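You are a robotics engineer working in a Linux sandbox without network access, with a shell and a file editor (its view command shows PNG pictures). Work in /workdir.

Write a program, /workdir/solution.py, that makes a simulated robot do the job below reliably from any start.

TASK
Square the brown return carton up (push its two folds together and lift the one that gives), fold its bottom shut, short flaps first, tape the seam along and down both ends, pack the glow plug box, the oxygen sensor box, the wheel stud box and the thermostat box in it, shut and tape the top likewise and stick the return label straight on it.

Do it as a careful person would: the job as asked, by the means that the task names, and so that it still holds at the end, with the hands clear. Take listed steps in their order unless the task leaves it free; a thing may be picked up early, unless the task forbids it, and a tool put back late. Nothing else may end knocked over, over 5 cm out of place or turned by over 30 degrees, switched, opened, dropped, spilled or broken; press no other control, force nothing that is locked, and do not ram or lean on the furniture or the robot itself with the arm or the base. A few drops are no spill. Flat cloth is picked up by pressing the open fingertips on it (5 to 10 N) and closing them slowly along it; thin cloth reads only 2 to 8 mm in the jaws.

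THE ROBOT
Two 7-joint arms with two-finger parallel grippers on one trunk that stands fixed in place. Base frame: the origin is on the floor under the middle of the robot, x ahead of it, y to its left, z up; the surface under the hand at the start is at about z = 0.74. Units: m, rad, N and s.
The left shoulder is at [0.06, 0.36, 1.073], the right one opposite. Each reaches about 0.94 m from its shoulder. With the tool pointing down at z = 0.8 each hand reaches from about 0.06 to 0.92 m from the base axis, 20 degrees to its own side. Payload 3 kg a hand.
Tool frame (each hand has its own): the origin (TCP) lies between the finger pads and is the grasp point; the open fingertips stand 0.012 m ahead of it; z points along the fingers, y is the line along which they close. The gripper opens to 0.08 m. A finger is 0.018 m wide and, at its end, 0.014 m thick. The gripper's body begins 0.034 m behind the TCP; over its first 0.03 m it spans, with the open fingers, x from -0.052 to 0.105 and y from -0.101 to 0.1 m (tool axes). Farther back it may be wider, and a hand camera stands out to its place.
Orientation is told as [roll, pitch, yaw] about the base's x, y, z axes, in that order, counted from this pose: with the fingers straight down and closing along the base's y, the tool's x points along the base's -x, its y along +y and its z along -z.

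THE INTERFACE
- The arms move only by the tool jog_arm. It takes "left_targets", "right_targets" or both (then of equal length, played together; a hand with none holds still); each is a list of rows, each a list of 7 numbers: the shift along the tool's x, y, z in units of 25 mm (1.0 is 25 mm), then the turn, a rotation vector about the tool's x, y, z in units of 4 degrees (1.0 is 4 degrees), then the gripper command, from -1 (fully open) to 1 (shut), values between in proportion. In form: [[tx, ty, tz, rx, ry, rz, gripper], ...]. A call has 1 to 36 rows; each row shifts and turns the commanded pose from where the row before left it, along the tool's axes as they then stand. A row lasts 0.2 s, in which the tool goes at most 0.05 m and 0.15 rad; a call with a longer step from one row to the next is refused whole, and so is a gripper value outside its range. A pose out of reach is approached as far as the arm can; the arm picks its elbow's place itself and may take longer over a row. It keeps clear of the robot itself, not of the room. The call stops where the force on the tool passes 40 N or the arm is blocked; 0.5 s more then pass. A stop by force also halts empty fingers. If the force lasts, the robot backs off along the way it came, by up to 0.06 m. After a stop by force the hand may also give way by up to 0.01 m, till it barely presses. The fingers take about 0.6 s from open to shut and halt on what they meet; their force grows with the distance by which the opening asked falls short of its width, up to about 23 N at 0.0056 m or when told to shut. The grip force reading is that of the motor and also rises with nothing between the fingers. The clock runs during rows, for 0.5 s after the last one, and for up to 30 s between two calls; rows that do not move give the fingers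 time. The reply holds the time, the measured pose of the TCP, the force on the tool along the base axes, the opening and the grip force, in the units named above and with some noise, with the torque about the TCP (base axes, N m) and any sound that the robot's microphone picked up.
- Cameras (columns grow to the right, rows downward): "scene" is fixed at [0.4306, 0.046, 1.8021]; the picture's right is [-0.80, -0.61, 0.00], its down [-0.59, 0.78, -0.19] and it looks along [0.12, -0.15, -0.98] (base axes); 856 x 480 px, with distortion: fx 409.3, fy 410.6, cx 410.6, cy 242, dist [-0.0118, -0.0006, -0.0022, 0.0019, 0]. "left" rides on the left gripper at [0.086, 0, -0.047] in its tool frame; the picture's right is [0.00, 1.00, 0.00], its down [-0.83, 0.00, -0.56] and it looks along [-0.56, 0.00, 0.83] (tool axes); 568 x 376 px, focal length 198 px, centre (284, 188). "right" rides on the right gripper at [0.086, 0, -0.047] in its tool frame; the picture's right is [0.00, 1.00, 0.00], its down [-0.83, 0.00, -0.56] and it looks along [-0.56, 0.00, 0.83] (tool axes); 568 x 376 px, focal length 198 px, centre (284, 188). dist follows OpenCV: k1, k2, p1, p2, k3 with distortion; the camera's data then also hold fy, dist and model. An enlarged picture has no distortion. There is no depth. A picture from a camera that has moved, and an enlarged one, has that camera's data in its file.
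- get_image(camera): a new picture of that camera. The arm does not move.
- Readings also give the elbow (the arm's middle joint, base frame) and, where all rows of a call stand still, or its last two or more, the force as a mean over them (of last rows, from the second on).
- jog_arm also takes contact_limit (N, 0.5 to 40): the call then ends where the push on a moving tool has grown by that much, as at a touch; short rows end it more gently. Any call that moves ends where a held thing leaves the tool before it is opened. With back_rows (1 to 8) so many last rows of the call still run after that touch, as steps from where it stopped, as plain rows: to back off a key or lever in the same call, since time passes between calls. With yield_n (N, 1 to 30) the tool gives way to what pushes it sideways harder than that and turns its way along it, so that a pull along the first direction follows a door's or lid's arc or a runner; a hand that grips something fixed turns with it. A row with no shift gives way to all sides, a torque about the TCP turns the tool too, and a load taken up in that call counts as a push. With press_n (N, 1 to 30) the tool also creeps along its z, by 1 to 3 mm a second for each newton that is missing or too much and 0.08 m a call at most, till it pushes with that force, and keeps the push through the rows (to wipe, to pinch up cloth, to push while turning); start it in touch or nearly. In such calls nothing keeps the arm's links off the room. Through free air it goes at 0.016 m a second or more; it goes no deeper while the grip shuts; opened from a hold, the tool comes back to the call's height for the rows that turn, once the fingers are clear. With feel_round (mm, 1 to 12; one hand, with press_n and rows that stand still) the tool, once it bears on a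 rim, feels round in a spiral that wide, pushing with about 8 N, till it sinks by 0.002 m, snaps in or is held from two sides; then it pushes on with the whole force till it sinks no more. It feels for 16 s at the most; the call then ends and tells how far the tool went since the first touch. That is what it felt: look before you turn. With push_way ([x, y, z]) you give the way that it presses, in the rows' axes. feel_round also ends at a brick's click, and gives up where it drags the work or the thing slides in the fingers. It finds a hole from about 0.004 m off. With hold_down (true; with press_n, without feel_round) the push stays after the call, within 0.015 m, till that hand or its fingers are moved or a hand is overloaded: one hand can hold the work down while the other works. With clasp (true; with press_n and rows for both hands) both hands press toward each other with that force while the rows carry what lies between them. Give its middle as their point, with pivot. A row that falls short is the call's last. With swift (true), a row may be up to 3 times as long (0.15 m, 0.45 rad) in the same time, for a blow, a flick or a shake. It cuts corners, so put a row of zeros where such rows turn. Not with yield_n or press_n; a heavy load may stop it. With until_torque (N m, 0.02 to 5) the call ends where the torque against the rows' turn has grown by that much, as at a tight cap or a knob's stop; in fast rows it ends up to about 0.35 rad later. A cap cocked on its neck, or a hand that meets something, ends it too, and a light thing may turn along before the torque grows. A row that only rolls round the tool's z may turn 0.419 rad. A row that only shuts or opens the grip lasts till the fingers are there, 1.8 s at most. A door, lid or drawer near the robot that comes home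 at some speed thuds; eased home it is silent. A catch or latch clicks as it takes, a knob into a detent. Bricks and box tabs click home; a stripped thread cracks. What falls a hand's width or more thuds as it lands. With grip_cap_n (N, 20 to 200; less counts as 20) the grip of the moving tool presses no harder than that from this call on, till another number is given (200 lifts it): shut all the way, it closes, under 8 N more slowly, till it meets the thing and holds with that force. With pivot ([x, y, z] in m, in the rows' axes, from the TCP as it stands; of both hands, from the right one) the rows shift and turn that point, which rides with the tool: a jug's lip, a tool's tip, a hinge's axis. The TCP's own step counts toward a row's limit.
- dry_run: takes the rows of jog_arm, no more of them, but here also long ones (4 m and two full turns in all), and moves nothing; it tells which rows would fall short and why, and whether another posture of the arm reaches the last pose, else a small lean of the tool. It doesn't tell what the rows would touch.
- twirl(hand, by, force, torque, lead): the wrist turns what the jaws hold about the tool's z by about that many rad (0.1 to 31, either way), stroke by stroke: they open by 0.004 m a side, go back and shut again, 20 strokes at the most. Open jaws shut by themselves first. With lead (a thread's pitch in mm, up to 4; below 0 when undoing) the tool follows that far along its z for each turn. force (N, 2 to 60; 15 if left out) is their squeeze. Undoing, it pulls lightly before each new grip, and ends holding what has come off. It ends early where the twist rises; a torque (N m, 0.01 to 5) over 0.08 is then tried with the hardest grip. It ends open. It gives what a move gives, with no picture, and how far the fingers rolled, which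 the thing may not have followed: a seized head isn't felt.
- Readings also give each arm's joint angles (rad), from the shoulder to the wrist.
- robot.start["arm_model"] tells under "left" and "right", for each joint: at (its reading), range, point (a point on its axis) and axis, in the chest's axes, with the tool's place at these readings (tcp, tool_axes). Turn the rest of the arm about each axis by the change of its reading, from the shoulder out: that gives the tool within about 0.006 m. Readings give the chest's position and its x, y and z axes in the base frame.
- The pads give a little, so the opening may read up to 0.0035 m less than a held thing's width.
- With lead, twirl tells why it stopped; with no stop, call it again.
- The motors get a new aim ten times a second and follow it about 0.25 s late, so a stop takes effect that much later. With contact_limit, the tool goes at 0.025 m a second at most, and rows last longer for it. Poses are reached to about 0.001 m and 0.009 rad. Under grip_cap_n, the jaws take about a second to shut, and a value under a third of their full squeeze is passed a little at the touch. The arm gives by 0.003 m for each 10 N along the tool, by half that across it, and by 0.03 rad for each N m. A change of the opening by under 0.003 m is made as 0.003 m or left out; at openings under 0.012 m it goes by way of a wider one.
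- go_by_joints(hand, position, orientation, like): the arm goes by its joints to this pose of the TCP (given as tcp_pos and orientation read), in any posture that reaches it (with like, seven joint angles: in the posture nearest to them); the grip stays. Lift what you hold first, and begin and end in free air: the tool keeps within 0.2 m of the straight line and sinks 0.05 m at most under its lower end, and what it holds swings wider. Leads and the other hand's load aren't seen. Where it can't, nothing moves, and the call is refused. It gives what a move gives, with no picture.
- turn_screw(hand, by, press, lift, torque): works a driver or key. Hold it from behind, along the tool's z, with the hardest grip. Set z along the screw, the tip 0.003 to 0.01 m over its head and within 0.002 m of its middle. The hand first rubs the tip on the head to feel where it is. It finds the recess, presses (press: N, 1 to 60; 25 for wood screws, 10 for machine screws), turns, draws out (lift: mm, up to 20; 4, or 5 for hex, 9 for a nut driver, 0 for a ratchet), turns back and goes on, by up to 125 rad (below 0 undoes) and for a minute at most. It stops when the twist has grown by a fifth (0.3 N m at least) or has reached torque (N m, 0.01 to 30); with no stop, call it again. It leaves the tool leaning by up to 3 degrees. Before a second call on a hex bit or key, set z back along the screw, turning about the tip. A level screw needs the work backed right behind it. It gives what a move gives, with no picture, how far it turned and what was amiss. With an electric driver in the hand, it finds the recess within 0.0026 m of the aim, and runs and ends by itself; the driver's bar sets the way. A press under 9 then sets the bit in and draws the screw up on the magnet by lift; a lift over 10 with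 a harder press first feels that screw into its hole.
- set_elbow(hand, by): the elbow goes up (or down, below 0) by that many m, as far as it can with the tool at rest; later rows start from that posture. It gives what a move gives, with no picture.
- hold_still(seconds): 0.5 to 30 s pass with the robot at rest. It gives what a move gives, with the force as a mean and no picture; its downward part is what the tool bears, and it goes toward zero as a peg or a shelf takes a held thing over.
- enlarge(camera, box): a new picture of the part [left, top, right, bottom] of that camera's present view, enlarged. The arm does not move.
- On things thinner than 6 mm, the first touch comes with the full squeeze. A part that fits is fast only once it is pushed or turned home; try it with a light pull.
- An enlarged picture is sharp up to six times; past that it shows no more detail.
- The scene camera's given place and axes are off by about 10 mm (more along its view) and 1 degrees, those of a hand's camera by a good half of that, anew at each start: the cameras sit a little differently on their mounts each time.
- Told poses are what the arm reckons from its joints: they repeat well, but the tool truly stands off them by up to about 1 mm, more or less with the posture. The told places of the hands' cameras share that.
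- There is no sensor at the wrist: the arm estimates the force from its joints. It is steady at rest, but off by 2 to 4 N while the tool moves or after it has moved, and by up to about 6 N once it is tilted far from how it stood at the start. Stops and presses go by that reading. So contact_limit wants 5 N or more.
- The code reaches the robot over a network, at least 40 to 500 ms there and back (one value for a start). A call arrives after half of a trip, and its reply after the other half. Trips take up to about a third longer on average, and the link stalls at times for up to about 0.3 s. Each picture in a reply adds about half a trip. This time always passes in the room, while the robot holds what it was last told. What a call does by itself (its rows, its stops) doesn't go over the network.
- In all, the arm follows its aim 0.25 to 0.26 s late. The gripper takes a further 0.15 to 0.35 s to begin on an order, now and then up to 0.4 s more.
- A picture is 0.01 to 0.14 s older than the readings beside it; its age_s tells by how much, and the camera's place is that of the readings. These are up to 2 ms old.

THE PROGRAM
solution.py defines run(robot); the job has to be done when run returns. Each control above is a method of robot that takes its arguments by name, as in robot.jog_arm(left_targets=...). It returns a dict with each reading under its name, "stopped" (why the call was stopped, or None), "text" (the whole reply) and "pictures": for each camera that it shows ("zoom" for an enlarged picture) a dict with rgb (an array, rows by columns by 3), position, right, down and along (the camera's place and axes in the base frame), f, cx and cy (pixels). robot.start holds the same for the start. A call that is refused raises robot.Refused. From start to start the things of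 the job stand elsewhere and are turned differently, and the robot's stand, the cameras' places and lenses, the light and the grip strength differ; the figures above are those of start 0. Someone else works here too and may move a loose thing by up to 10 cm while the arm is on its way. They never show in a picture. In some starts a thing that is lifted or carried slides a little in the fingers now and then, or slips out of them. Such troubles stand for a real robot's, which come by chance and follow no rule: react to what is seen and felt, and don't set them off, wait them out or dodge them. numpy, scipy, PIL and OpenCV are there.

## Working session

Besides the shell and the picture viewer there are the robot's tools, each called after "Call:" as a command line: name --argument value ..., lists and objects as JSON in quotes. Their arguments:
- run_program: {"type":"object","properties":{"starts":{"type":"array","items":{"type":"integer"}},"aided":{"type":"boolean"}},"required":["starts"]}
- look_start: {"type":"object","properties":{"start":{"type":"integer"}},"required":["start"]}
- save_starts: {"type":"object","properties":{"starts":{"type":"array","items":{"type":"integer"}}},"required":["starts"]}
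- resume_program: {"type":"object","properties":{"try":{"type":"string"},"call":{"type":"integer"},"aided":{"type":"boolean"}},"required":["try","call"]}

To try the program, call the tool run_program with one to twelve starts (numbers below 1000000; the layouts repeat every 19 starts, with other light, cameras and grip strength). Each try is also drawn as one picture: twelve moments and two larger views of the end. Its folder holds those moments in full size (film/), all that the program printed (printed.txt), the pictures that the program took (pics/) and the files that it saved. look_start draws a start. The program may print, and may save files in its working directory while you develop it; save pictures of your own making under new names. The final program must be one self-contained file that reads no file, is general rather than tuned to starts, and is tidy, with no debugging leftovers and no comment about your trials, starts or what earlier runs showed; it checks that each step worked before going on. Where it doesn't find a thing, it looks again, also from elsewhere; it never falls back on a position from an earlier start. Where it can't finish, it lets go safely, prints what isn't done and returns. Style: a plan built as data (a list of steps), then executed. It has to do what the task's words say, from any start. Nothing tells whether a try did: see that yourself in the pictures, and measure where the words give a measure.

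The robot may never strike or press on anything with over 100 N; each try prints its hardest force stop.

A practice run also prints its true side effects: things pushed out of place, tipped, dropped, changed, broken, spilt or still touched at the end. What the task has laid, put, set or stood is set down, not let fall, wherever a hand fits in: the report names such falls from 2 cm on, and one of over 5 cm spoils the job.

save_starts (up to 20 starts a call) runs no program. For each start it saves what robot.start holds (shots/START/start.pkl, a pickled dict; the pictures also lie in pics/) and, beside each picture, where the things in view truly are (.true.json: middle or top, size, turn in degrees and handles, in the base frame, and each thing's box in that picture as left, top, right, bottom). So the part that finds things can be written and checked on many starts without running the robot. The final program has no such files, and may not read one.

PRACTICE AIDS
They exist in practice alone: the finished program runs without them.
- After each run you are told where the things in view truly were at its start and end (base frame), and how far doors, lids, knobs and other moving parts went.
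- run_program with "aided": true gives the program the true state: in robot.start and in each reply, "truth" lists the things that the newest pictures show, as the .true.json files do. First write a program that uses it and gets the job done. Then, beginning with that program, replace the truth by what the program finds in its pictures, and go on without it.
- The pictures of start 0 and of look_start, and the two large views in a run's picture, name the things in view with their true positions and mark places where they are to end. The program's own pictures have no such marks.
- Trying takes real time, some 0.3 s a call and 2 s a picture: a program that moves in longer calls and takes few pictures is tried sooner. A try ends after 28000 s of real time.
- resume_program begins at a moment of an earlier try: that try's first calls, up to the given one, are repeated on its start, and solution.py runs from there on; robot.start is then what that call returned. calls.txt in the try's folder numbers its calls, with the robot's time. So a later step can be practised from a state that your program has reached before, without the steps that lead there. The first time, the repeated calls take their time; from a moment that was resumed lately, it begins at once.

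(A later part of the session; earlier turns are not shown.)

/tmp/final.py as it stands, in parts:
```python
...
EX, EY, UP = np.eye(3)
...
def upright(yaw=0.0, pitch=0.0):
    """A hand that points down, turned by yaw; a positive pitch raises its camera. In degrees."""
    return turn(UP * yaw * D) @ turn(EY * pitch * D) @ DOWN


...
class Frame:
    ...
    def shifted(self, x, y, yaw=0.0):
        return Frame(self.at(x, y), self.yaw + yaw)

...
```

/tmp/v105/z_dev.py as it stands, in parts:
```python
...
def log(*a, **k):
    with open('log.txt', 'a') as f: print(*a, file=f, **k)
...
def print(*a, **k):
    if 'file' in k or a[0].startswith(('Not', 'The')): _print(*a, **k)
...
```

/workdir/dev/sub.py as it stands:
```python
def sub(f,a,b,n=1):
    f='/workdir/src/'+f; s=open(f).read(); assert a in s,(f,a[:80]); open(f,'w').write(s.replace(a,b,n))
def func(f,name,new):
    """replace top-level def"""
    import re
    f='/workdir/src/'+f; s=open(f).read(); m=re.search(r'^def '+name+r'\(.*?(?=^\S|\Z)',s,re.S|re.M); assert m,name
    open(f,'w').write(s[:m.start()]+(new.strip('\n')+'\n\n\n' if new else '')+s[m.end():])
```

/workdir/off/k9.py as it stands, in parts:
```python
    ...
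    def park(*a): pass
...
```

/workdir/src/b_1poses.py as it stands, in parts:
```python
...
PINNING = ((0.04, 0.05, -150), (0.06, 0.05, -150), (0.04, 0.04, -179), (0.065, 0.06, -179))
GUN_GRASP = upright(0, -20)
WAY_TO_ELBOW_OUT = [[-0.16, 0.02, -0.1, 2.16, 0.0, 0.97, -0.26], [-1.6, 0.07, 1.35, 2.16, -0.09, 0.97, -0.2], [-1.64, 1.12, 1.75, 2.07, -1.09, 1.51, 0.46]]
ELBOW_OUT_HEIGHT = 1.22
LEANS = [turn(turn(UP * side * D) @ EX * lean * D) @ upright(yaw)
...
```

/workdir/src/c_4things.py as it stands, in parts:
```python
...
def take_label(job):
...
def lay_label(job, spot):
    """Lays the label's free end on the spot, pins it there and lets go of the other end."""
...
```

Call:
run_program --starts '[270,272,275,278,279,280,281,282,283,284,288,289]' --aided true

```text
start 270: the program ran to its end; ended at 1218 s after 747 calls; force stops 0; side effects: none; picture: runs/112_start270/film.png
truly, at the start (base frame, m): brown return carton middle [0.552, -0.264, 0.742], turned -87.0 degrees; glow plug box middle [0.521, 0.25, 0.754], turned -32.0 degrees; brown return carton inside top [0.507, -0.266, 0.828], turned -87.0 degrees; oxygen sensor box middle [0.6, 0.103, 0.762], turned 95.0 degrees; wheel stud box middle [0.697, 0.169, 0.76], turned 36.0 degrees; thermostat box middle [0.586, -0.064, 0.765], turned -24.0 degrees; return label middle [0.722, 0.003, 0.815], turned -74.0 degrees; brown return carton back wall middle [0.56, -0.433, 0.752], turned to 178.0 degrees (shut 90.0, open 0.0); brown return carton back top flap middle [0.653, -0.429, 0.752], turned to 0.0 degrees (shut 90.0, open 0.0); brown return carton back bottom flap middle [0.466, -0.438, 0.752], turned to 0.0 degrees (shut 90.0, open 0.0); brown return carton left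 wall middle [0.55, -0.229, 0.749], turned to 2.0 degrees (shut 90.0, open 0.0); brown return carton front top flap middle [0.645, -0.259, 0.742], turned to 0.0 degrees (shut 90.0, open 0.0); brown return carton left top flap middle [0.64, -0.224, 0.749], turned to 0.0 degrees (shut 90.0, open 0.0); brown return carton front bottom flap middle [0.458, -0.268, 0.742], turned to 0.0 degrees (shut 90.0, open 0.0); brown return carton left bottom flap middle [0.46, -0.233, 0.749], turned to 0.0 degrees (shut 90.0, open 0.0); label feeder middle [0.747, 0.01, 0.777], turned -74.0 degrees
truly, at the end (base frame, m): brown return carton middle [0.67, -0.225, 0.792], turned -84.0 degrees; return label middle [0.536, -0.2, 0.845], turned -171.0 degrees; brown return carton right top flap middle [0.591, -0.315, 0.839], turned to 89.9 degrees (shut 90.0, open 0.0); brown return carton back top flap middle [0.541, -0.244, 0.843], turned to 90.2 degrees (shut 90.0, open 0.0)
truly, parts that move: brown return carton back wall turns from 90 (shut) to 0 (open) degrees: 178 at the start, 45.9 to 178 on the way, 91.9 at the end; brown return carton back top flap turns from 90 (shut) to 0 (open) degrees: 0 at the start, -94.5 to 90.3 on the way, 90.2 at the end; brown return carton back bottom flap turns from 90 (shut) to 0 (open) degrees: 0 at the start, 0 to 90.3 on the way, 90 at the end; brown return carton left wall turns from 90 (shut) to 0 (open) degrees: 2 at the start, 2 to 134.1 on the way, 88.1 at the end; brown return carton front top flap turns from 90 (shut) to 0 (open) degrees: 0 at the start, -74.5 to 90.3 on the way, 90.1 at the end; brown return carton left top flap turns from 90 (shut) to 0 (open) degrees: 0 at the start, -82.7 to 102.3 on the way, 89.9 at the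 end; brown return carton front bottom flap turns from 90 (shut) to 0 (open) degrees: 0 at the start, 0 to 90.3 on the way, 90 at the end; brown return carton left bottom flap turns from 90 (shut) to 0 (open) degrees: 0 at the start, -0.6 to 146.2 on the way, 89.7 at the end

start 272: the program ran to its end; ended at 1294 s after 727 calls; force stops 0; side effects: none; picture: runs/112_start272/film.png
truly, at the start (base frame, m): glow plug box middle [0.305, 0.076, 0.754], turned 73.0 degrees; brown return carton inside top [0.36, -0.196, 0.828], turned -87.0 degrees; oxygen sensor box middle [0.425, 0.05, 0.762], turned -93.0 degrees; wheel stud box middle [0.359, 0.182, 0.76], turned -179.0 degrees; thermostat box middle [0.408, 0.255, 0.765], turned 1.0 degrees; return label middle [0.555, 0.095, 0.815], turned -90.0 degrees; brown return carton back top flap middle [0.508, -0.357, 0.752], turned to 0.0 degrees (shut 90.0, open 0.0); brown return carton back wall middle [0.415, -0.363, 0.752], turned to 178.0 degrees (shut 90.0, open 0.0); label feeder middle [0.581, 0.095, 0.777], turned -90.0 degrees; brown return carton front top flap middle [0.498, -0.187, 0.742], turned to 0.0 degrees (shut 90.0, open 0.0); red tape gun middle [0.463, -0.588, 0.769], turned 5.0 degrees; brown return carton left top flap middle [0.492, -0.153, 0.749], turned to 0.0 degrees (shut 90.0, open 0.0); leaflet middle [0.829, -0.25, 0.873], turned -90.0 degrees; brown return carton back bottom flap middle [0.321, -0.368, 0.752], turned to 0.0 degrees (shut 90.0, open 0.0); water pump box middle [0.86, 0.27, 0.805], turned -85.0 degrees; brown return carton left wall middle [0.402, -0.158, 0.749], turned to 2.0 degrees (shut 90.0, open 0.0)
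truly, at the end (base frame, m): brown return carton middle [0.57, -0.232, 0.792], turned -89.0 degrees; return label middle [0.442, -0.232, 0.845], turned -179.0 degrees; red tape gun middle [0.465, -0.586, 0.769], turned 6.0 degrees; brown return carton right top flap middle [0.483, -0.316, 0.839], turned to 89.9 degrees (shut 90.0, open 0.0); brown return carton right wall middle [0.486, -0.359, 0.792], turned to 87.9 degrees (shut 90.0, open 0.0); brown return carton back top flap middle [0.44, -0.241, 0.843], turned to 90.2 degrees (shut 90.0, open 0.0); brown return carton back wall middle [0.397, -0.242, 0.792], turned to 92.1 degrees (shut 90.0, open 0.0); brown return carton front top flap middle [0.527, -0.233, 0.843], turned to 90.2 degrees (shut 90.0, open 0.0)
truly, parts that move: brown return carton back top flap turns from 90 (shut) to 0 (open) degrees: 0 at the start, -93.3 to 90.3 on the way, 90.2 at the end; brown return carton back wall turns from 90 (shut) to 0 (open) degrees: 178 at the start, 45.6 to 178 on the way, 92.1 at the end; brown return carton front top flap turns from 90 (shut) to 0 (open) degrees: 0 at the start, -75.8 to 90.3 on the way, 90.2 at the end; brown return carton left top flap turns from 90 (shut) to 0 (open) degrees: 0 at the start, -81.9 to 99.5 on the way, 89.9 at the end; brown return carton back bottom flap turns from 90 (shut) to 0 (open) degrees: 0 at the start, 0 to 90.3 on the way, 90 at the end; brown return carton left wall turns from 90 (shut) to 0 (open) degrees: 2 at the start, 2 to 134.4 on the way, 87.9 at the end; brown return carton left bottom flap turns from 90 (shut) to 0 (open) degrees: 0 at the start, -1 to 148.3 on the way, 89.7 at the end; brown return carton front bottom flap turns from 90 (shut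) to 0 (open) degrees: 0 at the start, 0 to 90.3 on the way, 90 at the end

start 275: the program ran to its end; ended at 1384 s after 722 calls; force stops 0; side effects: none; picture: runs/112_start275/film.png
truly, at the start (base frame, m): brown return carton middle [0.6, -0.115, 0.742], turned -90.0 degrees; glow plug box middle [0.446, 0.271, 0.754], turned -112.0 degrees; brown return carton inside top [0.555, -0.115, 0.828], turned -90.0 degrees; oxygen sensor box middle [0.683, 0.274, 0.762], turned 120.0 degrees; wheel stud box middle [0.542, 0.318, 0.76], turned -87.0 degrees; thermostat box middle [0.564, 0.074, 0.765], turned -117.0 degrees; return label middle [0.705, 0.145, 0.815], turned -90.0 degrees; brown return carton back wall middle [0.6, -0.285, 0.752], turned to 178.0 degrees (shut 90.0, open 0.0); brown return carton back top flap middle [0.694, -0.285, 0.752], turned to 0.0 degrees (shut 90.0, open 0.0); brown return carton back bottom flap middle [0.506, -0.285, 0.752], turned to 0.0 degrees (shut 90.0, open 0.0); brown return carton front top flap middle [0.694, -0.115, 0.742], turned to 0.0 degrees (shut 90.0, open 0.0); brown return carton left wall middle [0.6, -0.08, 0.749], turned to 2.0 degrees (shut 90.0, open 0.0); brown return carton left top flap middle [0.69, -0.08, 0.749], turned to 0.0 degrees (shut 90.0, open 0.0); brown return carton front bottom flap middle [0.506, -0.115, 0.742], turned to 0.0 degrees (shut 90.0, open 0.0); brown return carton left bottom flap middle [0.51, -0.08, 0.749], turned to 0.0 degrees (shut 90.0, open 0.0); label feeder middle [0.731, 0.145, 0.777], turned -90.0 degrees
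truly, at the end (base frame, m): brown return carton middle [0.654, -0.188, 0.792], turned -83.0 degrees; return label middle [0.524, -0.201, 0.845], turned -173.0 degrees; brown return carton right top flap middle [0.577, -0.28, 0.839], turned to 89.9 degrees (shut 90.0, open 0.0)
truly, parts that move: brown return carton back wall turns from 90 (shut) to 0 (open) degrees: 178 at the start, 46 to 178 on the way, 92.2 at the end; brown return carton back top flap turns from 90 (shut) to 0 (open) degrees: 0 at the start, -94.3 to 90.3 on the way, 90.2 at the end; brown return carton back bottom flap turns from 90 (shut) to 0 (open) degrees: 0 at the start, 0 to 90.3 on the way, 90 at the end; brown return carton front top flap turns from 90 (shut) to 0 (open) degrees: 0 at the start, -74 to 90.3 on the way, 90.1 at the end; brown return carton left wall turns from 90 (shut) to 0 (open) degrees: 2 at the start, 2 to 134 on the way, 87.8 at the end; brown return carton left top flap turns from 90 (shut) to 0 (open) degrees: 0 at the start, -81.5 to 101.5 on the way, 89.9 at the end; brown return carton front bottom flap turns from 90 (shut) to 0 (open) degrees: 0 at the start, 0 to 90.3 on the way, 90 at the end; brown return carton left bottom flap turns from 90 (shut) to 0 (open) degrees: 0 at the start, -0.9 to 146.4 on the way, 89.7 at the end

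start 278: the program ran to its end; ended at 1491 s after 843 calls; force stops 0; side effects: none; picture: runs/112_start278/film.png
truly, at the start (base frame, m): brown return carton middle [0.596, -0.26, 0.742], turned -98.0 degrees; glow plug box middle [0.579, 0.056, 0.754], turned -21.0 degrees; brown return carton inside top [0.552, -0.253, 0.828], turned -98.0 degrees; oxygen sensor box middle [0.533, 0.187, 0.762], turned 28.0 degrees; wheel stud box middle [0.679, -0.04, 0.76], turned 98.0 degrees; thermostat box middle [0.667, 0.234, 0.765], turned -20.0 degrees; return label middle [0.792, 0.004, 0.815], turned -116.0 degrees; brown return carton back bottom flap middle [0.479, -0.414, 0.752], turned to 0.0 degrees (shut 90.0, open 0.0); brown return carton back wall middle [0.571, -0.428, 0.752], turned to 178.0 degrees (shut 90.0, open 0.0); brown return carton front bottom flap middle [0.503, -0.246, 0.742], turned to 0.0 degrees (shut 90.0, open 0.0); brown return carton back top flap middle [0.664, -0.442, 0.752], turned to 0.0 degrees (shut 90.0, open 0.0); brown return carton left bottom flap middle [0.512, -0.212, 0.749], turned to 0.0 degrees (shut 90.0, open 0.0); brown return carton left wall middle [0.601, -0.225, 0.749], turned to 2.0 degrees (shut 90.0, open 0.0); brown return carton front top flap middle [0.689, -0.274, 0.742], turned to 0.0 degrees (shut 90.0, open 0.0); brown return carton left top flap middle [0.69, -0.238, 0.749], turned to 0.0 degrees (shut 90.0, open 0.0); red tape gun middle [0.75, -0.6, 0.769], turned 29.0 degrees
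truly, at the end (base frame, m): brown return carton middle [0.658, -0.196, 0.792], turned -82.0 degrees; return label middle [0.531, -0.211, 0.845], turned -171.0 degrees; brown return carton right top flap middle [0.583, -0.289, 0.839], turned to 89.9 degrees (shut 90.0, open 0.0)
truly, parts that move: brown return carton back bottom flap turns from 90 (shut) to 0 (open) degrees: 0 at the start, 0 to 90.3 on the way, 90 at the end; brown return carton back wall turns from 90 (shut) to 0 (open) degrees: 178 at the start, 45.6 to 178 on the way, 91.7 at the end; brown return carton front bottom flap turns from 90 (shut) to 0 (open) degrees: 0 at the start, 0 to 90.3 on the way, 90 at the end; brown return carton back top flap turns from 90 (shut) to 0 (open) degrees: 0 at the start, -94.6 to 90.3 on the way, 90.2 at the end; brown return carton left bottom flap turns from 90 (shut) to 0 (open) degrees: 0 at the start, -1.1 to 142.5 on the way, 89.7 at the end; brown return carton left wall turns from 90 (shut) to 0 (open) degrees: 2 at the start, 2 to 134.4 on the way, 88.3 at the end; brown return carton front top flap turns from 90 (shut) to 0 (open) degrees: 0 at the start, -76.3 to 90.3 on the way, 90.1 at the end; brown return carton left top flap turns from 90 (shut) to 0 (open) degrees: 0 at the start, -82.6 to 100.2 on the way, 89.9 at the end

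start 279: the program ran to its end; ended at 1302 s after 732 calls; force stops 0; side effects: none; picture: runs/112_start279/film.png
truly, at the start (base frame, m): brown return carton middle [0.702, -0.158, 0.742], turned -113.0 degrees; glow plug box middle [0.691, 0.306, 0.754], turned -58.0 degrees; brown return carton inside top [0.66, -0.141, 0.828], turned -113.0 degrees; oxygen sensor box middle [0.644, 0.052, 0.762], turned 179.0 degrees; wheel stud box middle [0.585, 0.16, 0.76], turned -109.0 degrees; thermostat box middle [0.715, 0.186, 0.765], turned -84.0 degrees; return label middle [0.851, 0.106, 0.815], turned -86.0 degrees; brown return carton back wall middle [0.636, -0.315, 0.752], turned to 178.0 degrees (shut 90.0, open 0.0); brown return carton back bottom flap middle [0.55, -0.279, 0.752], turned to 0.0 degrees (shut 90.0, open 0.0); brown return carton front bottom flap middle [0.615, -0.122, 0.742], turned to 0.0 degrees (shut 90.0, open 0.0); brown return carton left wall middle [0.715, -0.126, 0.749], turned to 2.0 degrees (shut 90.0, open 0.0); brown return carton left bottom flap middle [0.632, -0.091, 0.749], turned to 0.0 degrees (shut 90.0, open 0.0); brown return carton back top flap middle [0.723, -0.351, 0.752], turned to 0.0 degrees (shut 90.0, open 0.0); brown return carton front top flap middle [0.788, -0.194, 0.742], turned to 0.0 degrees (shut 90.0, open 0.0); brown return carton left top flap middle [0.798, -0.16, 0.749], turned to 0.0 degrees (shut 90.0, open 0.0); label feeder middle [0.877, 0.108, 0.777], turned -86.0 degrees
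truly, at the end (base frame, m): brown return carton middle [0.715, -0.152, 0.792], turned -81.0 degrees; return label middle [0.588, -0.166, 0.845], turned -170.0 degrees
truly, parts that move: brown return carton back wall turns from 90 (shut) to 0 (open) degrees: 178 at the start, 45.7 to 178 on the way, 90.8 at the end; brown return carton back bottom flap turns from 90 (shut) to 0 (open) degrees: 0 at the start, 0 to 90.3 on the way, 90 at the end; brown return carton front bottom flap turns from 90 (shut) to 0 (open) degrees: 0 at the start, 0 to 90.3 on the way, 90 at the end; brown return carton left wall turns from 90 (shut) to 0 (open) degrees: 2 at the start, 2 to 134.3 on the way, 89.2 at the end; brown return carton left bottom flap turns from 90 (shut) to 0 (open) degrees: 0 at the start, -1.1 to 141.4 on the way, 89.7 at the end; brown return carton back top flap turns from 90 (shut) to 0 (open) degrees: 0 at the start, -93.6 to 90.3 on the way, 90.2 at the end; brown return carton front top flap turns from 90 (shut) to 0 (open) degrees: 0 at the start, -75.9 to 90.3 on the way, 90.1 at the end; brown return carton left top flap turns from 90 (shut) to 0 (open) degrees: 0 at the start, -81.6 to 100.6 on the way, 89.9 at the end

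start 280: the program ran to its end; ended at 1229 s after 736 calls; force stops 0; side effects: none; picture: runs/112_start280/film.png
truly, at the start (base frame, m): brown return carton middle [0.567, -0.111, 0.742], turned -81.0 degrees; glow plug box middle [0.603, 0.12, 0.754], turned -102.0 degrees; brown return carton inside top [0.523, -0.118, 0.828], turned -81.0 degrees; oxygen sensor box middle [0.524, 0.293, 0.762], turned -149.0 degrees; wheel stud box middle [0.646, 0.28, 0.76], turned -98.0 degrees; thermostat box middle [0.512, 0.183, 0.765], turned 178.0 degrees; return label middle [0.737, 0.144, 0.815], turned -100.0 degrees; brown return carton back wall middle [0.594, -0.279, 0.752], turned to 178.0 degrees (shut 90.0, open 0.0); brown return carton back bottom flap middle [0.501, -0.294, 0.752], turned to 0.0 degrees (shut 90.0, open 0.0); brown return carton front bottom flap middle [0.475, -0.126, 0.742], turned to 0.0 degrees (shut 90.0, open 0.0); brown return carton left wall middle [0.562, -0.077, 0.749], turned to 2.0 degrees (shut 90.0, open 0.0); brown return carton left bottom flap middle [0.473, -0.091, 0.749], turned to 0.0 degrees (shut 90.0, open 0.0); brown return carton back top flap middle [0.687, -0.264, 0.752], turned to 0.0 degrees (shut 90.0, open 0.0); brown return carton front top flap middle [0.66, -0.097, 0.742], turned to 0.0 degrees (shut 90.0, open 0.0); brown return carton left top flap middle [0.651, -0.062, 0.749], turned to 0.0 degrees (shut 90.0, open 0.0); label feeder middle [0.763, 0.139, 0.777], turned -100.0 degrees
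truly, at the end (base frame, m): brown return carton middle [0.663, -0.184, 0.792], turned -82.0 degrees; return label middle [0.537, -0.197, 0.845], turned -172.0 degrees
truly, parts that move: brown return carton back wall turns from 90 (shut) to 0 (open) degrees: 178 at the start, 45.7 to 178 on the way, 91.5 at the end; brown return carton back bottom flap turns from 90 (shut) to 0 (open) degrees: 0 at the start, 0 to 90.3 on the way, 90 at the end; brown return carton front bottom flap turns from 90 (shut) to 0 (open) degrees: 0 at the start, 0 to 90.3 on the way, 90 at the end; brown return carton left wall turns from 90 (shut) to 0 (open) degrees: 2 at the start, 2 to 134.3 on the way, 88.5 at the end; brown return carton left bottom flap turns from 90 (shut) to 0 (open) degrees: 0 at the start, -0.7 to 143.3 on the way, 89.7 at the end; brown return carton back top flap turns from 90 (shut) to 0 (open) degrees: 0 at the start, -94.2 to 90.3 on the way, 90.2 at the end; brown return carton front top flap turns from 90 (shut) to 0 (open) degrees: 0 at the start, -76.2 to 90.3 on the way, 90.2 at the end; brown return carton left top flap turns from 90 (shut) to 0 (open) degrees: 0 at the start, -82.3 to 101.3 on the way, 89.9 at the end

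start 281: the program ran to its end; ended at 1366 s after 759 calls; force stops 0; side effects: none; picture: runs/112_start281/film.png
truly, at the start (base frame, m): brown return carton middle [0.563, -0.284, 0.742], turned -77.0 degrees; glow plug box middle [0.519, -0.042, 0.754], turned -88.0 degrees; brown return carton inside top [0.52, -0.295, 0.828], turned -77.0 degrees; oxygen sensor box middle [0.62, -0.094, 0.762], turned -2.0 degrees; wheel stud box middle [0.536, 0.118, 0.76], turned -141.0 degrees; thermostat box middle [0.668, -0.004, 0.765], turned 104.0 degrees; return label middle [0.783, 0.01, 0.815], turned -99.0 degrees; brown return carton left bottom flap middle [0.468, -0.271, 0.749], turned to 0.0 degrees (shut 90.0, open 0.0); brown return carton front bottom flap middle [0.472, -0.306, 0.742], turned to 0.0 degrees (shut 90.0, open 0.0); brown return carton left wall middle [0.555, -0.25, 0.749], turned to 2.0 degrees (shut 90.0, open 0.0); brown return carton back bottom flap middle [0.511, -0.471, 0.752], turned to 0.0 degrees (shut 90.0, open 0.0); brown return carton back wall middle [0.603, -0.449, 0.752], turned to 178.0 degrees (shut 90.0, open 0.0); brown return carton left top flap middle [0.643, -0.229, 0.749], turned to 0.0 degrees (shut 90.0, open 0.0); brown return carton front top flap middle [0.655, -0.262, 0.742], turned to 0.0 degrees (shut 90.0, open 0.0); brown return carton back top flap middle [0.694, -0.428, 0.752], turned to 0.0 degrees (shut 90.0, open 0.0)
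truly, at the end (base frame, m): brown return carton middle [0.663, -0.185, 0.792], turned -82.0 degrees; return label middle [0.535, -0.2, 0.845], turned -172.0 degrees
truly, parts that move: brown return carton left bottom flap turns from 90 (shut) to 0 (open) degrees: 0 at the start, -1.1 to 142.9 on the way, 89.7 at the end; brown return carton front bottom flap turns from 90 (shut) to 0 (open) degrees: 0 at the start, 0 to 90.3 on the way, 90 at the end; brown return carton left wall turns from 90 (shut) to 0 (open) degrees: 2 at the start, 2 to 134.2 on the way, 88.5 at the end; brown return carton back bottom flap turns from 90 (shut) to 0 (open) degrees: 0 at the start, 0 to 90.3 on the way, 90 at the end; brown return carton back wall turns from 90 (shut) to 0 (open) degrees: 178 at the start, 45.8 to 178 on the way, 91.5 at the end; brown return carton left top flap turns from 90 (shut) to 0 (open) degrees: 0 at the start, -83.2 to 99.4 on the way, 89.9 at the end; brown return carton front top flap turns from 90 (shut) to 0 (open) degrees: 0 at the start, -75 to 90.3 on the way, 90.1 at the end; brown return carton back top flap turns from 90 (shut) to 0 (open) degrees: 0 at the start, -94.6 to 90.3 on the way, 90.2 at the end

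start 282: the program ran to its end; ended at 1618 s after 981 calls; force stops 0; side effects: none; picture: runs/112_start282/film.png
truly, at the start (base frame, m): brown return carton middle [0.597, -0.182, 0.742], turned -89.0 degrees; glow plug box middle [0.622, 0.156, 0.754], turned -122.0 degrees; brown return carton inside top [0.552, -0.183, 0.828], turned -89.0 degrees; oxygen sensor box middle [0.657, 0.015, 0.762], turned -176.0 degrees; wheel stud box middle [0.697, 0.277, 0.76], turned -57.0 degrees; thermostat box middle [0.534, 0.049, 0.765], turned 1.0 degrees; return label middle [0.771, 0.076, 0.815], turned -74.0 degrees; brown return carton back bottom flap middle [0.507, -0.354, 0.752], turned to 0.0 degrees (shut 90.0, open 0.0); label feeder middle [0.796, 0.083, 0.777], turned -74.0 degrees; brown return carton front bottom flap middle [0.503, -0.184, 0.742], turned to 0.0 degrees (shut 90.0, open 0.0); brown return carton left bottom flap middle [0.506, -0.149, 0.749], turned to 0.0 degrees (shut 90.0, open 0.0); brown return carton back wall middle [0.6, -0.352, 0.752], turned to 178.0 degrees (shut 90.0, open 0.0); brown return carton left wall middle [0.596, -0.147, 0.749], turned to 2.0 degrees (shut 90.0, open 0.0); brown return carton left top flap middle [0.686, -0.145, 0.749], turned to 0.0 degrees (shut 90.0, open 0.0); brown return carton back top flap middle [0.694, -0.35, 0.752], turned to 0.0 degrees (shut 90.0, open 0.0); brown return carton front top flap middle [0.691, -0.18, 0.742], turned to 0.0 degrees (shut 90.0, open 0.0)
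truly, at the end (base frame, m): brown return carton middle [0.661, -0.196, 0.792], turned -83.0 degrees; return label middle [0.532, -0.209, 0.845], turned -173.0 degrees; brown return carton right top flap middle [0.583, -0.288, 0.839], turned to 89.9 degrees (shut 90.0, open 0.0)
truly, parts that move: brown return carton back bottom flap turns from 90 (shut) to 0 (open) degrees: 0 at the start, 0 to 90.3 on the way, 90 at the end; brown return carton front bottom flap turns from 90 (shut) to 0 (open) degrees: 0 at the start, 0 to 90.3 on the way, 90 at the end; brown return carton left bottom flap turns from 90 (shut) to 0 (open) degrees: 0 at the start, -2.2 to 145.5 on the way, 89.7 at the end; brown return carton back wall turns from 90 (shut) to 0 (open) degrees: 178 at the start, 45.7 to 178 on the way, 92.3 at the end; brown return carton left wall turns from 90 (shut) to 0 (open) degrees: 2 at the start, 2 to 134.3 on the way, 87.7 at the end; brown return carton left top flap turns from 90 (shut) to 0 (open) degrees: 0 at the start, -82.7 to 103.6 on the way, 89.9 at the end; brown return carton back top flap turns from 90 (shut) to 0 (open) degrees: 0 at the start, -94.4 to 90.3 on the way, 90.2 at the end; brown return carton front top flap turns from 90 (shut) to 0 (open) degrees: 0 at the start, -74.5 to 90.3 on the way, 90.1 at the end

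start 283: the program ran to its end; ended at 1831 s after 967 calls; force stops 0; side effects: none; picture: runs/112_start283/film.png
truly, at the start (base frame, m): brown return carton middle [0.579, -0.255, 0.742], turned -66.0 degrees; glow plug box middle [0.691, 0.201, 0.754], turned 16.0 degrees; brown return carton inside top [0.538, -0.273, 0.828], turned -66.0 degrees; oxygen sensor box middle [0.645, -0.014, 0.762], turned 30.0 degrees; wheel stud box middle [0.556, 0.102, 0.76], turned -56.0 degrees; thermostat box middle [0.699, 0.107, 0.765], turned 90.0 degrees; return label middle [0.823, 0.013, 0.815], turned -105.0 degrees; brown return carton front bottom flap middle [0.493, -0.293, 0.742], turned to 0.0 degrees (shut 90.0, open 0.0); brown return carton back bottom flap middle [0.563, -0.448, 0.752], turned to 0.0 degrees (shut 90.0, open 0.0); brown return carton left bottom flap middle [0.482, -0.26, 0.749], turned to 0.0 degrees (shut 90.0, open 0.0); brown return carton back wall middle [0.649, -0.409, 0.752], turned to 178.0 degrees (shut 90.0, open 0.0); brown return carton left wall middle [0.564, -0.223, 0.749], turned to 2.0 degrees (shut 90.0, open 0.0); brown return carton front top flap middle [0.664, -0.216, 0.742], turned to 0.0 degrees (shut 90.0, open 0.0); brown return carton back top flap middle [0.734, -0.371, 0.752], turned to 0.0 degrees (shut 90.0, open 0.0); brown return carton left top flap middle [0.646, -0.186, 0.749], turned to 0.0 degrees (shut 90.0, open 0.0); red tape gun middle [0.718, -0.598, 0.769], turned 0.0 degrees
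truly, at the end (base frame, m): brown return carton middle [0.662, -0.184, 0.792], turned -83.0 degrees; return label middle [0.533, -0.195, 0.845], turned -174.0 degrees
truly, parts that move: brown return carton front bottom flap turns from 90 (shut) to 0 (open) degrees: 0 at the start, 0 to 90.3 on the way, 90 at the end; brown return carton back bottom flap turns from 90 (shut) to 0 (open) degrees: 0 at the start, 0 to 90.3 on the way, 90 at the end; brown return carton left bottom flap turns from 90 (shut) to 0 (open) degrees: 0 at the start, -1.1 to 143.3 on the way, 89.7 at the end; brown return carton back wall turns from 90 (shut) to 0 (open) degrees: 178 at the start, 45.8 to 178 on the way, 91.7 at the end; brown return carton left wall turns from 90 (shut) to 0 (open) degrees: 2 at the start, 2 to 134.2 on the way, 88.3 at the end; brown return carton front top flap turns from 90 (shut) to 0 (open) degrees: 0 at the start, -75.1 to 90.3 on the way, 90.1 at the end; brown return carton back top flap turns from 90 (shut) to 0 (open) degrees: 0 at the start, -93.8 to 90.3 on the way, 90.1 at the end; brown return carton left top flap turns from 90 (shut) to 0 (open) degrees: 0 at the start, -82.4 to 100.9 on the way, 89.9 at the end

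start 284: the program ran to its end; ended at 1325 s after 760 calls; force stops 0; side effects: none; picture: runs/112_start284/film.png
truly, at the start (base frame, m): brown return carton middle [0.715, -0.202, 0.742], turned -88.0 degrees; glow plug box middle [0.56, -0.023, 0.754], turned 100.0 degrees; brown return carton inside top [0.671, -0.203, 0.828], turned -88.0 degrees; oxygen sensor box middle [0.707, 0.002, 0.762], turned -104.0 degrees; wheel stud box middle [0.622, 0.236, 0.76], turned -153.0 degrees; thermostat box middle [0.721, 0.183, 0.765], turned -163.0 degrees; return label middle [0.829, 0.089, 0.815], turned -117.0 degrees; label feeder middle [0.852, 0.077, 0.777], turned -117.0 degrees; brown return carton back bottom flap middle [0.626, -0.374, 0.752], turned to 0.0 degrees (shut 90.0, open 0.0); brown return carton front bottom flap middle [0.622, -0.204, 0.742], turned to 0.0 degrees (shut 90.0, open 0.0); brown return carton left bottom flap middle [0.625, -0.169, 0.749], turned to 0.0 degrees (shut 90.0, open 0.0); brown return carton back wall middle [0.72, -0.372, 0.752], turned to 178.0 degrees (shut 90.0, open 0.0); brown return carton left wall middle [0.714, -0.167, 0.749], turned to 2.0 degrees (shut 90.0, open 0.0); brown return carton back top flap middle [0.814, -0.369, 0.752], turned to 0.0 degrees (shut 90.0, open 0.0); brown return carton front top flap middle [0.809, -0.199, 0.742], turned to 0.0 degrees (shut 90.0, open 0.0); brown return carton left top flap middle [0.804, -0.164, 0.749], turned to 0.0 degrees (shut 90.0, open 0.0)
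truly, at the end (base frame, m): brown return carton middle [0.714, -0.146, 0.792], turned -82.0 degrees; return label middle [0.587, -0.159, 0.845], turned -172.0 degrees
truly, parts that move: brown return carton back bottom flap turns from 90 (shut) to 0 (open) degrees: 0 at the start, 0 to 90.3 on the way, 90 at the end; brown return carton front bottom flap turns from 90 (shut) to 0 (open) degrees: 0 at the start, 0 to 90.3 on the way, 90 at the end; brown return carton left bottom flap turns from 90 (shut) to 0 (open) degrees: 0 at the start, -0.7 to 145.6 on the way, 89.7 at the end; brown return carton back wall turns from 90 (shut) to 0 (open) degrees: 178 at the start, 45.2 to 178 on the way, 91.1 at the end; brown return carton left wall turns from 90 (shut) to 0 (open) degrees: 2 at the start, 2 to 134.8 on the way, 88.9 at the end; brown return carton back top flap turns from 90 (shut) to 0 (open) degrees: 0 at the start, -94.7 to 90.3 on the way, 90.1 at the end; brown return carton front top flap turns from 90 (shut) to 0 (open) degrees: 0 at the start, -75.5 to 90.3 on the way, 90.1 at the end; brown return carton left top flap turns from 90 (shut) to 0 (open) degrees: 0 at the start, -83.2 to 102.5 on the way, 89.9 at the end

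start 288: the program ran to its end; ended at 1342 s after 792 calls; force stops 0; side effects: none; picture: runs/112_start288/film.png
truly, at the start (base frame, m): brown return carton middle [0.626, -0.242, 0.742], turned -102.0 degrees; glow plug box middle [0.566, 0.254, 0.754], turned -81.0 degrees; brown return carton inside top [0.582, -0.233, 0.828], turned -102.0 degrees; oxygen sensor box middle [0.479, 0.053, 0.762], turned -77.0 degrees; wheel stud box middle [0.653, 0.225, 0.76], turned 23.0 degrees; thermostat box middle [0.46, -0.106, 0.765], turned -2.0 degrees; return label middle [0.638, 0.035, 0.815], turned -74.0 degrees; label feeder middle [0.663, 0.042, 0.777], turned -74.0 degrees; brown return carton front bottom flap middle [0.534, -0.222, 0.742], turned to 0.0 degrees (shut 90.0, open 0.0); brown return carton left bottom flap middle [0.545, -0.189, 0.749], turned to 0.0 degrees (shut 90.0, open 0.0); brown return carton back bottom flap middle [0.498, -0.388, 0.752], turned to 0.0 degrees (shut 90.0, open 0.0); brown return carton left wall middle [0.633, -0.208, 0.749], turned to 2.0 degrees (shut 90.0, open 0.0); brown return carton back wall middle [0.59, -0.408, 0.752], turned to 178.0 degrees (shut 90.0, open 0.0); brown return carton left top flap middle [0.721, -0.227, 0.749], turned to 0.0 degrees (shut 90.0, open 0.0); brown return carton front top flap middle [0.717, -0.262, 0.742], turned to 0.0 degrees (shut 90.0, open 0.0); brown return carton back top flap middle [0.681, -0.428, 0.752], turned to 0.0 degrees (shut 90.0, open 0.0)
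truly, at the end (base frame, m): brown return carton middle [0.605, -0.245, 0.792], turned -88.0 degrees; return label middle [0.475, -0.245, 0.845], turned -178.0 degrees; brown return carton right top flap middle [0.521, -0.33, 0.839], turned to 89.9 degrees (shut 90.0, open 0.0); brown return carton right wall middle [0.524, -0.373, 0.792], turned to 88.0 degrees (shut 90.0, open 0.0); brown return carton back top flap middle [0.475, -0.256, 0.843], turned to 90.2 degrees (shut 90.0, open 0.0); brown return carton back wall middle [0.432, -0.258, 0.792], turned to 92.0 degrees (shut 90.0, open 0.0)
truly, parts that move: brown return carton front bottom flap turns from 90 (shut) to 0 (open) degrees: 0 at the start, 0 to 90.3 on the way, 90 at the end; brown return carton left bottom flap turns from 90 (shut) to 0 (open) degrees: 0 at the start, -1.1 to 143.5 on the way, 89.7 at the end; brown return carton back bottom flap turns from 90 (shut) to 0 (open) degrees: 0 at the start, 0 to 90.3 on the way, 90 at the end; brown return carton left wall turns from 90 (shut) to 0 (open) degrees: 2 at the start, 2 to 134.3 on the way, 88 at the end; brown return carton back wall turns from 90 (shut) to 0 (open) degrees: 178 at the start, 45.7 to 178 on the way, 92 at the end; brown return carton left top flap turns from 90 (shut) to 0 (open) degrees: 0 at the start, -82.7 to 99.8 on the way, 89.9 at the end; brown return carton front top flap turns from 90 (shut) to 0 (open) degrees: 0 at the start, -75.2 to 90.3 on the way, 90.2 at the end; brown return carton back top flap turns from 90 (shut) to 0 (open) degrees: 0 at the start, -95.5 to 90.3 on the way, 90.2 at the end

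start 289: the program ran to its end; ended at 1375 s after 781 calls; force stops 0; side effects: none; picture: runs/112_start289/film.png
truly, at the start (base frame, m): brown return carton middle [0.552, -0.264, 0.742], turned -87.0 degrees; glow plug box middle [0.521, 0.25, 0.754], turned -32.0 degrees; brown return carton inside top [0.507, -0.266, 0.828], turned -87.0 degrees; oxygen sensor box middle [0.6, 0.103, 0.762], turned 95.0 degrees; wheel stud box middle [0.697, 0.169, 0.76], turned 36.0 degrees; thermostat box middle [0.586, -0.064, 0.765], turned -24.0 degrees; return label middle [0.722, 0.003, 0.815], turned -74.0 degrees; brown return carton left wall middle [0.55, -0.229, 0.749], turned to 2.0 degrees (shut 90.0, open 0.0); brown return carton left bottom flap middle [0.46, -0.233, 0.749], turned to 0.0 degrees (shut 90.0, open 0.0); brown return carton front bottom flap middle [0.458, -0.268, 0.742], turned to 0.0 degrees (shut 90.0, open 0.0); brown return carton left top flap middle [0.64, -0.224, 0.749], turned to 0.0 degrees (shut 90.0, open 0.0); brown return carton back wall middle [0.56, -0.433, 0.752], turned to 178.0 degrees (shut 90.0, open 0.0); brown return carton front top flap middle [0.645, -0.259, 0.742], turned to 0.0 degrees (shut 90.0, open 0.0); brown return carton back bottom flap middle [0.466, -0.438, 0.752], turned to 0.0 degrees (shut 90.0, open 0.0); brown return carton back top flap middle [0.653, -0.429, 0.752], turned to 0.0 degrees (shut 90.0, open 0.0); label feeder middle [0.747, 0.01, 0.777], turned -74.0 degrees
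truly, at the end (base frame, m): brown return carton middle [0.667, -0.228, 0.792], turned -83.0 degrees; return label middle [0.532, -0.202, 0.845], turned -172.0 degrees; brown return carton right top flap middle [0.589, -0.318, 0.839], turned to 89.9 degrees (shut 90.0, open 0.0); brown return carton back top flap middle [0.538, -0.247, 0.843], turned to 90.1 degrees (shut 90.0, open 0.0); brown return carton right wall middle [0.595, -0.361, 0.792], turned to 88.5 degrees (shut 90.0, open 0.0)
truly, parts that move: brown return carton left wall turns from 90 (shut) to 0 (open) degrees: 2 at the start, 2 to 134.5 on the way, 88.5 at the end; brown return carton left bottom flap turns from 90 (shut) to 0 (open) degrees: 0 at the start, -1.1 to 144.9 on the way, 89.7 at the end; brown return carton front bottom flap turns from 90 (shut) to 0 (open) degrees: 0 at the start, 0 to 90.3 on the way, 90 at the end; brown return carton left top flap turns from 90 (shut) to 0 (open) degrees: 0 at the start, -82.4 to 101.6 on the way, 89.9 at the end; brown return carton back wall turns from 90 (shut) to 0 (open) degrees: 178 at the start, 45.5 to 178 on the way, 91.5 at the end; brown return carton front top flap turns from 90 (shut) to 0 (open) degrees: 0 at the start, -74.9 to 90.3 on the way, 90.1 at the end; brown return carton back bottom flap turns from 90 (shut) to 0 (open) degrees: 0 at the start, 0 to 90.3 on the way, 90 at the end; brown return carton back top flap turns from 90 (shut) to 0 (open) degrees: 0 at the start, -93.8 to 90.3 on the way, 90.1 at the end
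```

```bash
cd /workdir && cat > dev/Q <<'E'
#!/usr/bin/env python3
"""Q run: one line per aided try: squeeze, splay drift, label, troubles"""
import glob,re,sys
for d in sorted(glob.glob(f'/workdir/runs/{sys.argv[1]}_*')):
    t=open(d+'/log.txt').read(); g=lambda p:[re.sub(r' +',' ',x if isinstance(x,str) else ' '.join(x)).replace('.]',']').replace('. ',' ').replace('tf','') for x in re.findall(p,t,re.M)]
    print(d.split('start')[1],g(r'squeeze ([\d.]+)'),*g(r'top open: (\[.*?\] -?\d+)')[:1],'->',*g(r'top wide open: (\[.*?\] -?\d+).*\| (.*) fits')[:1],'push',len(g('push 0.015')),'label',g(r'^label \(array\((.*?)\), (?:np.float64\()?([-\d.]+)'),g(r'END (.*)'),[x[-62:] for x in g(r'^TROUBLE (.*?)(?:;|$)')],g('GAVE UP|Error.*'))
E
chmod +x dev/Q; dev/Q 112
```

```text
270 ['0.013'] [-2 -0] 2 -> [3 1] 1 b=-52 f=-41 l=-45 lw=88 r=-44 push 1 label ['[-44., 40., 0] 2.9'] ['747 t=1218'] [] []
272 ['0.009'] [-4 2] 1 -> [-1 3] 1 b=-52 f=-42 l=-45 lw=88 r=-46 push 0 label ['[-42., 5., 0] -0.4'] ['727 t=1294'] [] []
275 ['0.013'] [-3 1] 1 -> [3 3] 1 b=-52 f=-41 l=-45 lw=88 r=-45 push 0 label ['[-44., 5., 0] -0.4'] ['722 t=1384'] [] []
278 ['0.013'] [-2 1] 2 -> [3 1] 1 b=-52 f=-42 l=-45 lw=88 r=-46 push 0 label ['[-43., 4., 0] 0.7'] ['843 t=1491'] ['the tape gun is not in its place', 'rt: stopped in row 4 (left hand): the held thing left the tool'] []
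279 ['0.015'] [-2 -1] 3 -> [ 2 -1] 3 b=-52 f=-42 l=-45 lw=89 r=-46 push 0 label ['[-41., 6., 0] 0.7'] ['732 t=1302'] [] []
280 ['0.011'] [-2 0] 2 -> [3 3] 1 b=-52 f=-42 l=-45 lw=88 r=-45 push 0 label ['[-40., 5., 0] -0.2'] ['736 t=1229'] [] []
281 ['0.013'] [-3 -1] 1 -> [ 1 -2] 2 b=-52 f=-41 l=-46 lw=89 r=-45 push 0 label ['[-42., 5., 0] -0.5'] ['759 t=1366'] [] []
282 ['0.013', '0.011'] [-2 2] 1 -> [-0 4] 1 b=-52 f=-41 l=-45 lw=88 r=-44 push 0 label ['[-43., 6., 0] 0.1'] ['981 t=1618'] ['the fingers did not get a proper hold', 'the oxygen sensor box was not where it had been seen', 'the carton does not have the shape that it should', ': stopped in row 34 (right hand): the held thing left the tool', 't: stopped in row 14 (left hand): the held thing left the tool'] []
283 ['0.013'] [-4 3] 1 -> [2 6] 1 b=-52 f=-42 l=-45 lw=88 r=-46 push 0 label ['[-43., 5., 0] 0.1'] ['967 t=1831'] [': stopped in row 13 (right hand): the held thing left the tool', ': stopped in row 14 (right hand): the held thing left the tool'] []
284 ['0.015'] [-3 2] 2 -> [3 4] 1 b=-52 f=-42 l=-45 lw=89 r=-45 push 0 label ['[-43., 6., 0] 0.4'] ['760 t=1325'] [] []
288 ['0.013'] [-7 1] 1 -> [-6 2] 1 b=-53 f=-41 l=-45 lw=88 r=-45 push 0 label ['[-44., 7., 0] 0.2'] ['792 t=1342'] ['the fingers did not get a proper hold'] []
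289 ['0.013'] [-3 -2] 2 -> [-0 -3] 1 b=-52 f=-41 l=-45 lw=89 r=-45 push 1 label ['[-45., 41., 0] 1.4'] ['781 t=1375'] ['rt: stopped in row 4 (left hand): the held thing left the tool'] []
```

```bash
cd /workdir; sed -n '/^def stick_label/,$p' src/c_4things.py; sed -n '/^== 3/,/^== 5/p' runs/112_start282/log.txt | sed 's/@@.*//' | cut -c1-190; echo; grep -B5 -A3 "proper hold" runs/112_start288/log.txt | sed 's/@@.*//' | cut -c1-160; ls runs/112_start282/trouble*
```

```text
def stick_label(job):
    """Lays the label along the near flap, presses all of it down and checks that it lies straight."""
    spot = job.carton.shifted(-0.043, 0.008, -90)
    if not job.label_laid:
        take_label(job)
        lay_label(job, spot)
    park(job, 'left')
    bring(job, LID + 0.05, right=dab_pose(spot, 0.01, 0, LID + 0.04))
    for x, y in ((0.01, 0), (-0.02, 0), (-0.045, 0.02), (-0.045, -0.02), (0.045, -0.02), (0.045, 0.02)):
        dab(job, spot, x, y)
    middle = spot.at(0, 0, LID)
    seen = find_label(close_up(job, 'right', look_at(job, 'right', middle, 0.42), middle, 0.13), middle, LID)
    job.label_laid = seen is not None
    see_carton(job, job.state)
    log('label', seen and (np.round(job.carton.local(seen.o) * 1000), round(wrap(seen.yaw - job.carton.yaw + 90, 180), 1)))
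    if seen is None or abs(wrap(seen.yaw - job.carton.yaw + 90, 180)) > 7:
        raise Trouble('the label does not lie straight on the carton')


== 3 square the carton up RESUME 46 t=35.7
#55 t=55 grip | l e=[0,0,0] F=[-1,-1,-1] g=54.7/18 
#59 t=62 set down | l e=[0,0,0] F=[0,-1,-1] g=54.7/18 
#72 t=83 grip | l e=[0,1,0] F=[0,0,0] g=41.3/18 
#76 t=90 set down | l e=[0,0,0] F=[1,0,0] g=41.3/18 
#86   MOVED oxygen sensor box [-90  27   0] -1
#89 t=111 grip | l e=[0,1,-1] F=[-2,0,0] g=0.0 
TROUBLE the fingers did not get a proper hold
#91   S trouble89 carton=[597,-182,742]/-89/0 glow=[613,161,754]/-122/0 oxygen=[567,42,762]/-177/0 thermostat=[513,181,765]/1/0
#112   see oxygen sensor box hover room 15 NONE
TROUBLE the oxygen sensor box was not where it had been seen
#118   S trouble116 carton=[597,-182,742]/-89/0 glow=[613,161,754]/-122/0 oxygen=[567,42,762]/-177/0 thermostat=[513,181,765]/1/0
#141 t=186 grip | l e=[-1,0,1] F=[0,0,0] g=49.0/18 
#145 t=193 set down | l e=[-1,0,0] F=[0,0,0] g=49.0/18 
#164 t=216 press [0.014 0.009] | l e=[0,0,7] F=[-5,7,12] g=0.0 | r e=[0,-2,5] F=[0,1,10] g=0.0 
#179 t=243 squeeze 0.013 | l e=[1,10,1] F=[-5,22,4] g=0.3 | r e=[-1,-13,0] F=[3,-22,-2] g=0.0 
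[ 1 -1  0 -2][ 2  0  0 -2][ 2 -1  0 -2][ 1  0  0 -2][ 0 -1  1 -1][ 0 -1  0 -2][ 2  1  1 -2][-1 -2  0 -2][ 0 -2  1  0]#195 t=265 hook0.005 | l e=[0,0,1] F=[0,-1,-1] g=0.3 | r e=[0,-1,-2] F=[2
#197 t=271 over | r e=[-1,-1,-1] F=[1,0,-1] g=0.0 
TROUBLE the carton does not have the shape that it should
  fits [('tube', 0.671), ('tube', 0.721), ('tube', 0.717), ('tube', 0.776)] #203   tube: [-33. -51.] 24 skew -10 err [ 10. -62.] 24.3 | 
#214   S trouble212 carton=[-2,43,2]/-83/0
#241 t=333 press [0.014 0.011] | l e=[1,-2,8] F=[-5,4,11] g=0.5 | r e=[0,-1,6] F=[-2,-1,13] g=0.0 
#255 t=359 squeeze 0.011 | l e=[2,8,1] F=[-4,22,2] g=0.0 | r e=[-1,-10,1] F=[3,-20,-1] g=0.0 
[ 9 -1 -8 -2][ 4 -1 -4 -3][ 2  0 -2 -2][ 4 -3 -2 -2][ 7  2 -4 -1][ 7  4 -7  0][11  8 -7 -1][10  7 -8  1][ 6  0 -6  0]#271 t=381 hook0.005 | l e=[1,0,3] F=[-1,4,0] g=0.0 | r e=[0,-2,5] F=[3,-
#273 t=387 over | r e=[-1,0,0] F=[1,2,0] g=0.0 
#279   tube: [ 11. -31.] -0 skew 1 err [46.  3.] -0.4 | lw=90 fits ['*0.979']
== 4 stand it bottom up RESUME 282 t=406.4
#291 t=422 pinch | l e=[2,-2,3] F=[-5,2,0] g=3.4/23 
#294 t=433 down | l e=[2,-1,2] F=[-1,0,-1] g=3.4/23 
#303   bottom open: [0. 3.] 0 skew -5 err [ 2. -3.] -0.7 | lw=86 fits ['0.759', '*0.982']
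== 5 fold the short bottom flaps RESUME 306 t=453.7

#440   see oxygen sensor box packed (array([-10., -77.,  30.]), 0, 0)
#443   top wide open: [-6.  1.] 1 skew 2 err [-0. -2.] 0.2 | btf=-53 ftf=-41 ltf=-45 lw=88 rtf=-45 fits ['*0.984']
== 13 pack the wheel stud box RESUME 446 t=756.5
#454   MOVED wheel stud box [82 43  0] -1
#457 t=776 grip | l e=[0,-1,-1] F=[1,0,0] g=0.0 
TROUBLE the fingers did not get a proper hold
#459   S trouble457 btf=-53 carton=[86,1,52]/-87/90 glow=[4,72,21]/-173/0 lbf=90 ltf=-45 lw=88 oxygen=[-9,-77,30]/-177/0 rtf=-45
#472   top wide open: [-6.  2.] 1 skew 3 err [ 0. -1.] 0.1 | btf=-53 ftf=-41 ltf=-45 lw=88 rtf=-45 fits ['*0.979']
changed wheel stud box
runs/112_start282/trouble116.png
runs/112_start282/trouble212.png
runs/112_start282/trouble427.png
runs/112_start282/trouble588.png
runs/112_start282/trouble89.png
```

```bash
cd /workdir && python3 - <<'E'
exec(open('/workdir/dev/sub.py').read())
sub('c_4things.py','''    spot = job.carton.shifted(-0.043, 0.008, -90)
    if not job.label_laid:
        take_label(job)
        lay_label(job, spot)
    park(job, 'left')
''','''    if not job.label_laid:
        take_label(job)
        lay_label(job, job.carton.shifted(*LABEL_SPOT))
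    spot = job.carton.shifted(*LABEL_SPOT)
    park(job, 'left')
''')
sub('b_1poses.py','GUN_GRASP = upright(0, -20)\n','GUN_GRASP = upright(0, -20)\nLABEL_SPOT = (-0.043, 0.006, -90)\n')
E
grep -n "SHIFT\b.*=" src/b_1poses.py | head -2; grep -l "does not have the shape" runs/09[5-9]*/log.txt runs/1*/log.txt; grep -h "squeeze" runs/112_*/log.txt | sed 's/@@.*//' | cut -c1-110; grep -h "^\[.*hook" runs/09[5-9]*/log.txt runs/1*/log.txt | tr -s ' ' | sed 's/\].*//' | awk -F'[[ ]+' '{print $2}' | sort -n | uniq -c | tr '\n' ';'; ls runs/112_start282/film
```

```text
7:SHIFT, LONG_PITCH = 0.10, -22
runs/095_start144/log.txt
runs/095_start145/log.txt
runs/095_start146/log.txt
runs/095_start155/log.txt
runs/095_start156/log.txt
runs/095_start158/log.txt
runs/112_start282/log.txt
#95 t=114 squeeze 0.013 | l e=[3,11,-2] F=[2,24,4] g=0.0 | r e=[-1,-11,2] F=[1,-25,0] g=0.0 
#97 t=127 squeeze 0.009 | l e=[1,8,1] F=[-2,23,7] g=0.0 | r e=[0,-7,1] F=[2,-22,0] g=0.0 
#92 t=132 squeeze 0.013 | l e=[2,11,0] F=[-1,23,4] g=0.0 | r e=[-3,-11,1] F=[-3,-26,-2] g=0.0 
#111 t=162 squeeze 0.013 | l e=[1,10,-1] F=[-2,27,4] g=0.0 | r e=[-1,-12,2] F=[3,-26,-1] g=0.0 
#92 t=125 squeeze 0.015 | l e=[1,12,1] F=[-5,24,4] g=0.0 | r e=[1,-13,1] F=[2,-28,-1] g=0.0 
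#108 t=134 squeeze 0.011 | l e=[1,8,1] F=[-3,22,6] g=0.0 | r e=[2,-10,1] F=[1,-23,-1] g=0.0 
#130 t=200 squeeze 0.013 | l e=[1,10,-1] F=[-5,23,6] g=0.0 | r e=[1,-12,2] F=[2,-23,-1] g=0.0 
#179 t=243 squeeze 0.013 | l e=[1,10,1] F=[-5,22,4] g=0.3 | r e=[-1,-13,0] F=[3,-22,-2] g=0.0 
#255 t=359 squeeze 0.011 | l e=[2,8,1] F=[-4,22,2] g=0.0 | r e=[-1,-10,1] F=[3,-20,-1] g=0.0 
#92 t=146 squeeze 0.013 | l e=[1,12,0] F=[-4,21,5] g=0.0 | r e=[1,-11,2] F=[3,-22,0] g=0.0 
#114 t=157 squeeze 0.015 | l e=[1,12,-1] F=[-5,25,4] g=0.0 | r e=[1,-14,0] F=[2,-24,-1] g=0.0 
#127 t=170 squeeze 0.013 | l e=[7,11,-1] F=[6,22,4] g=0.0 | r e=[-2,-9,1] F=[-7,-24,0] g=0.0 
#122 t=174 squeeze 0.013 | l e=[4,11,-2] F=[1,22,4] g=0.0 | r e=[0,-11,2] F=[0,-23,1] g=0.0 
00_0s.png
01_53s.png
02_111s.png
03_178s.png
04_280s.png
05_418s.png
06_680s.png
07_798s.png
08_941s.png
09_1160s.png
10_1361s.png
11_1618s.png
```

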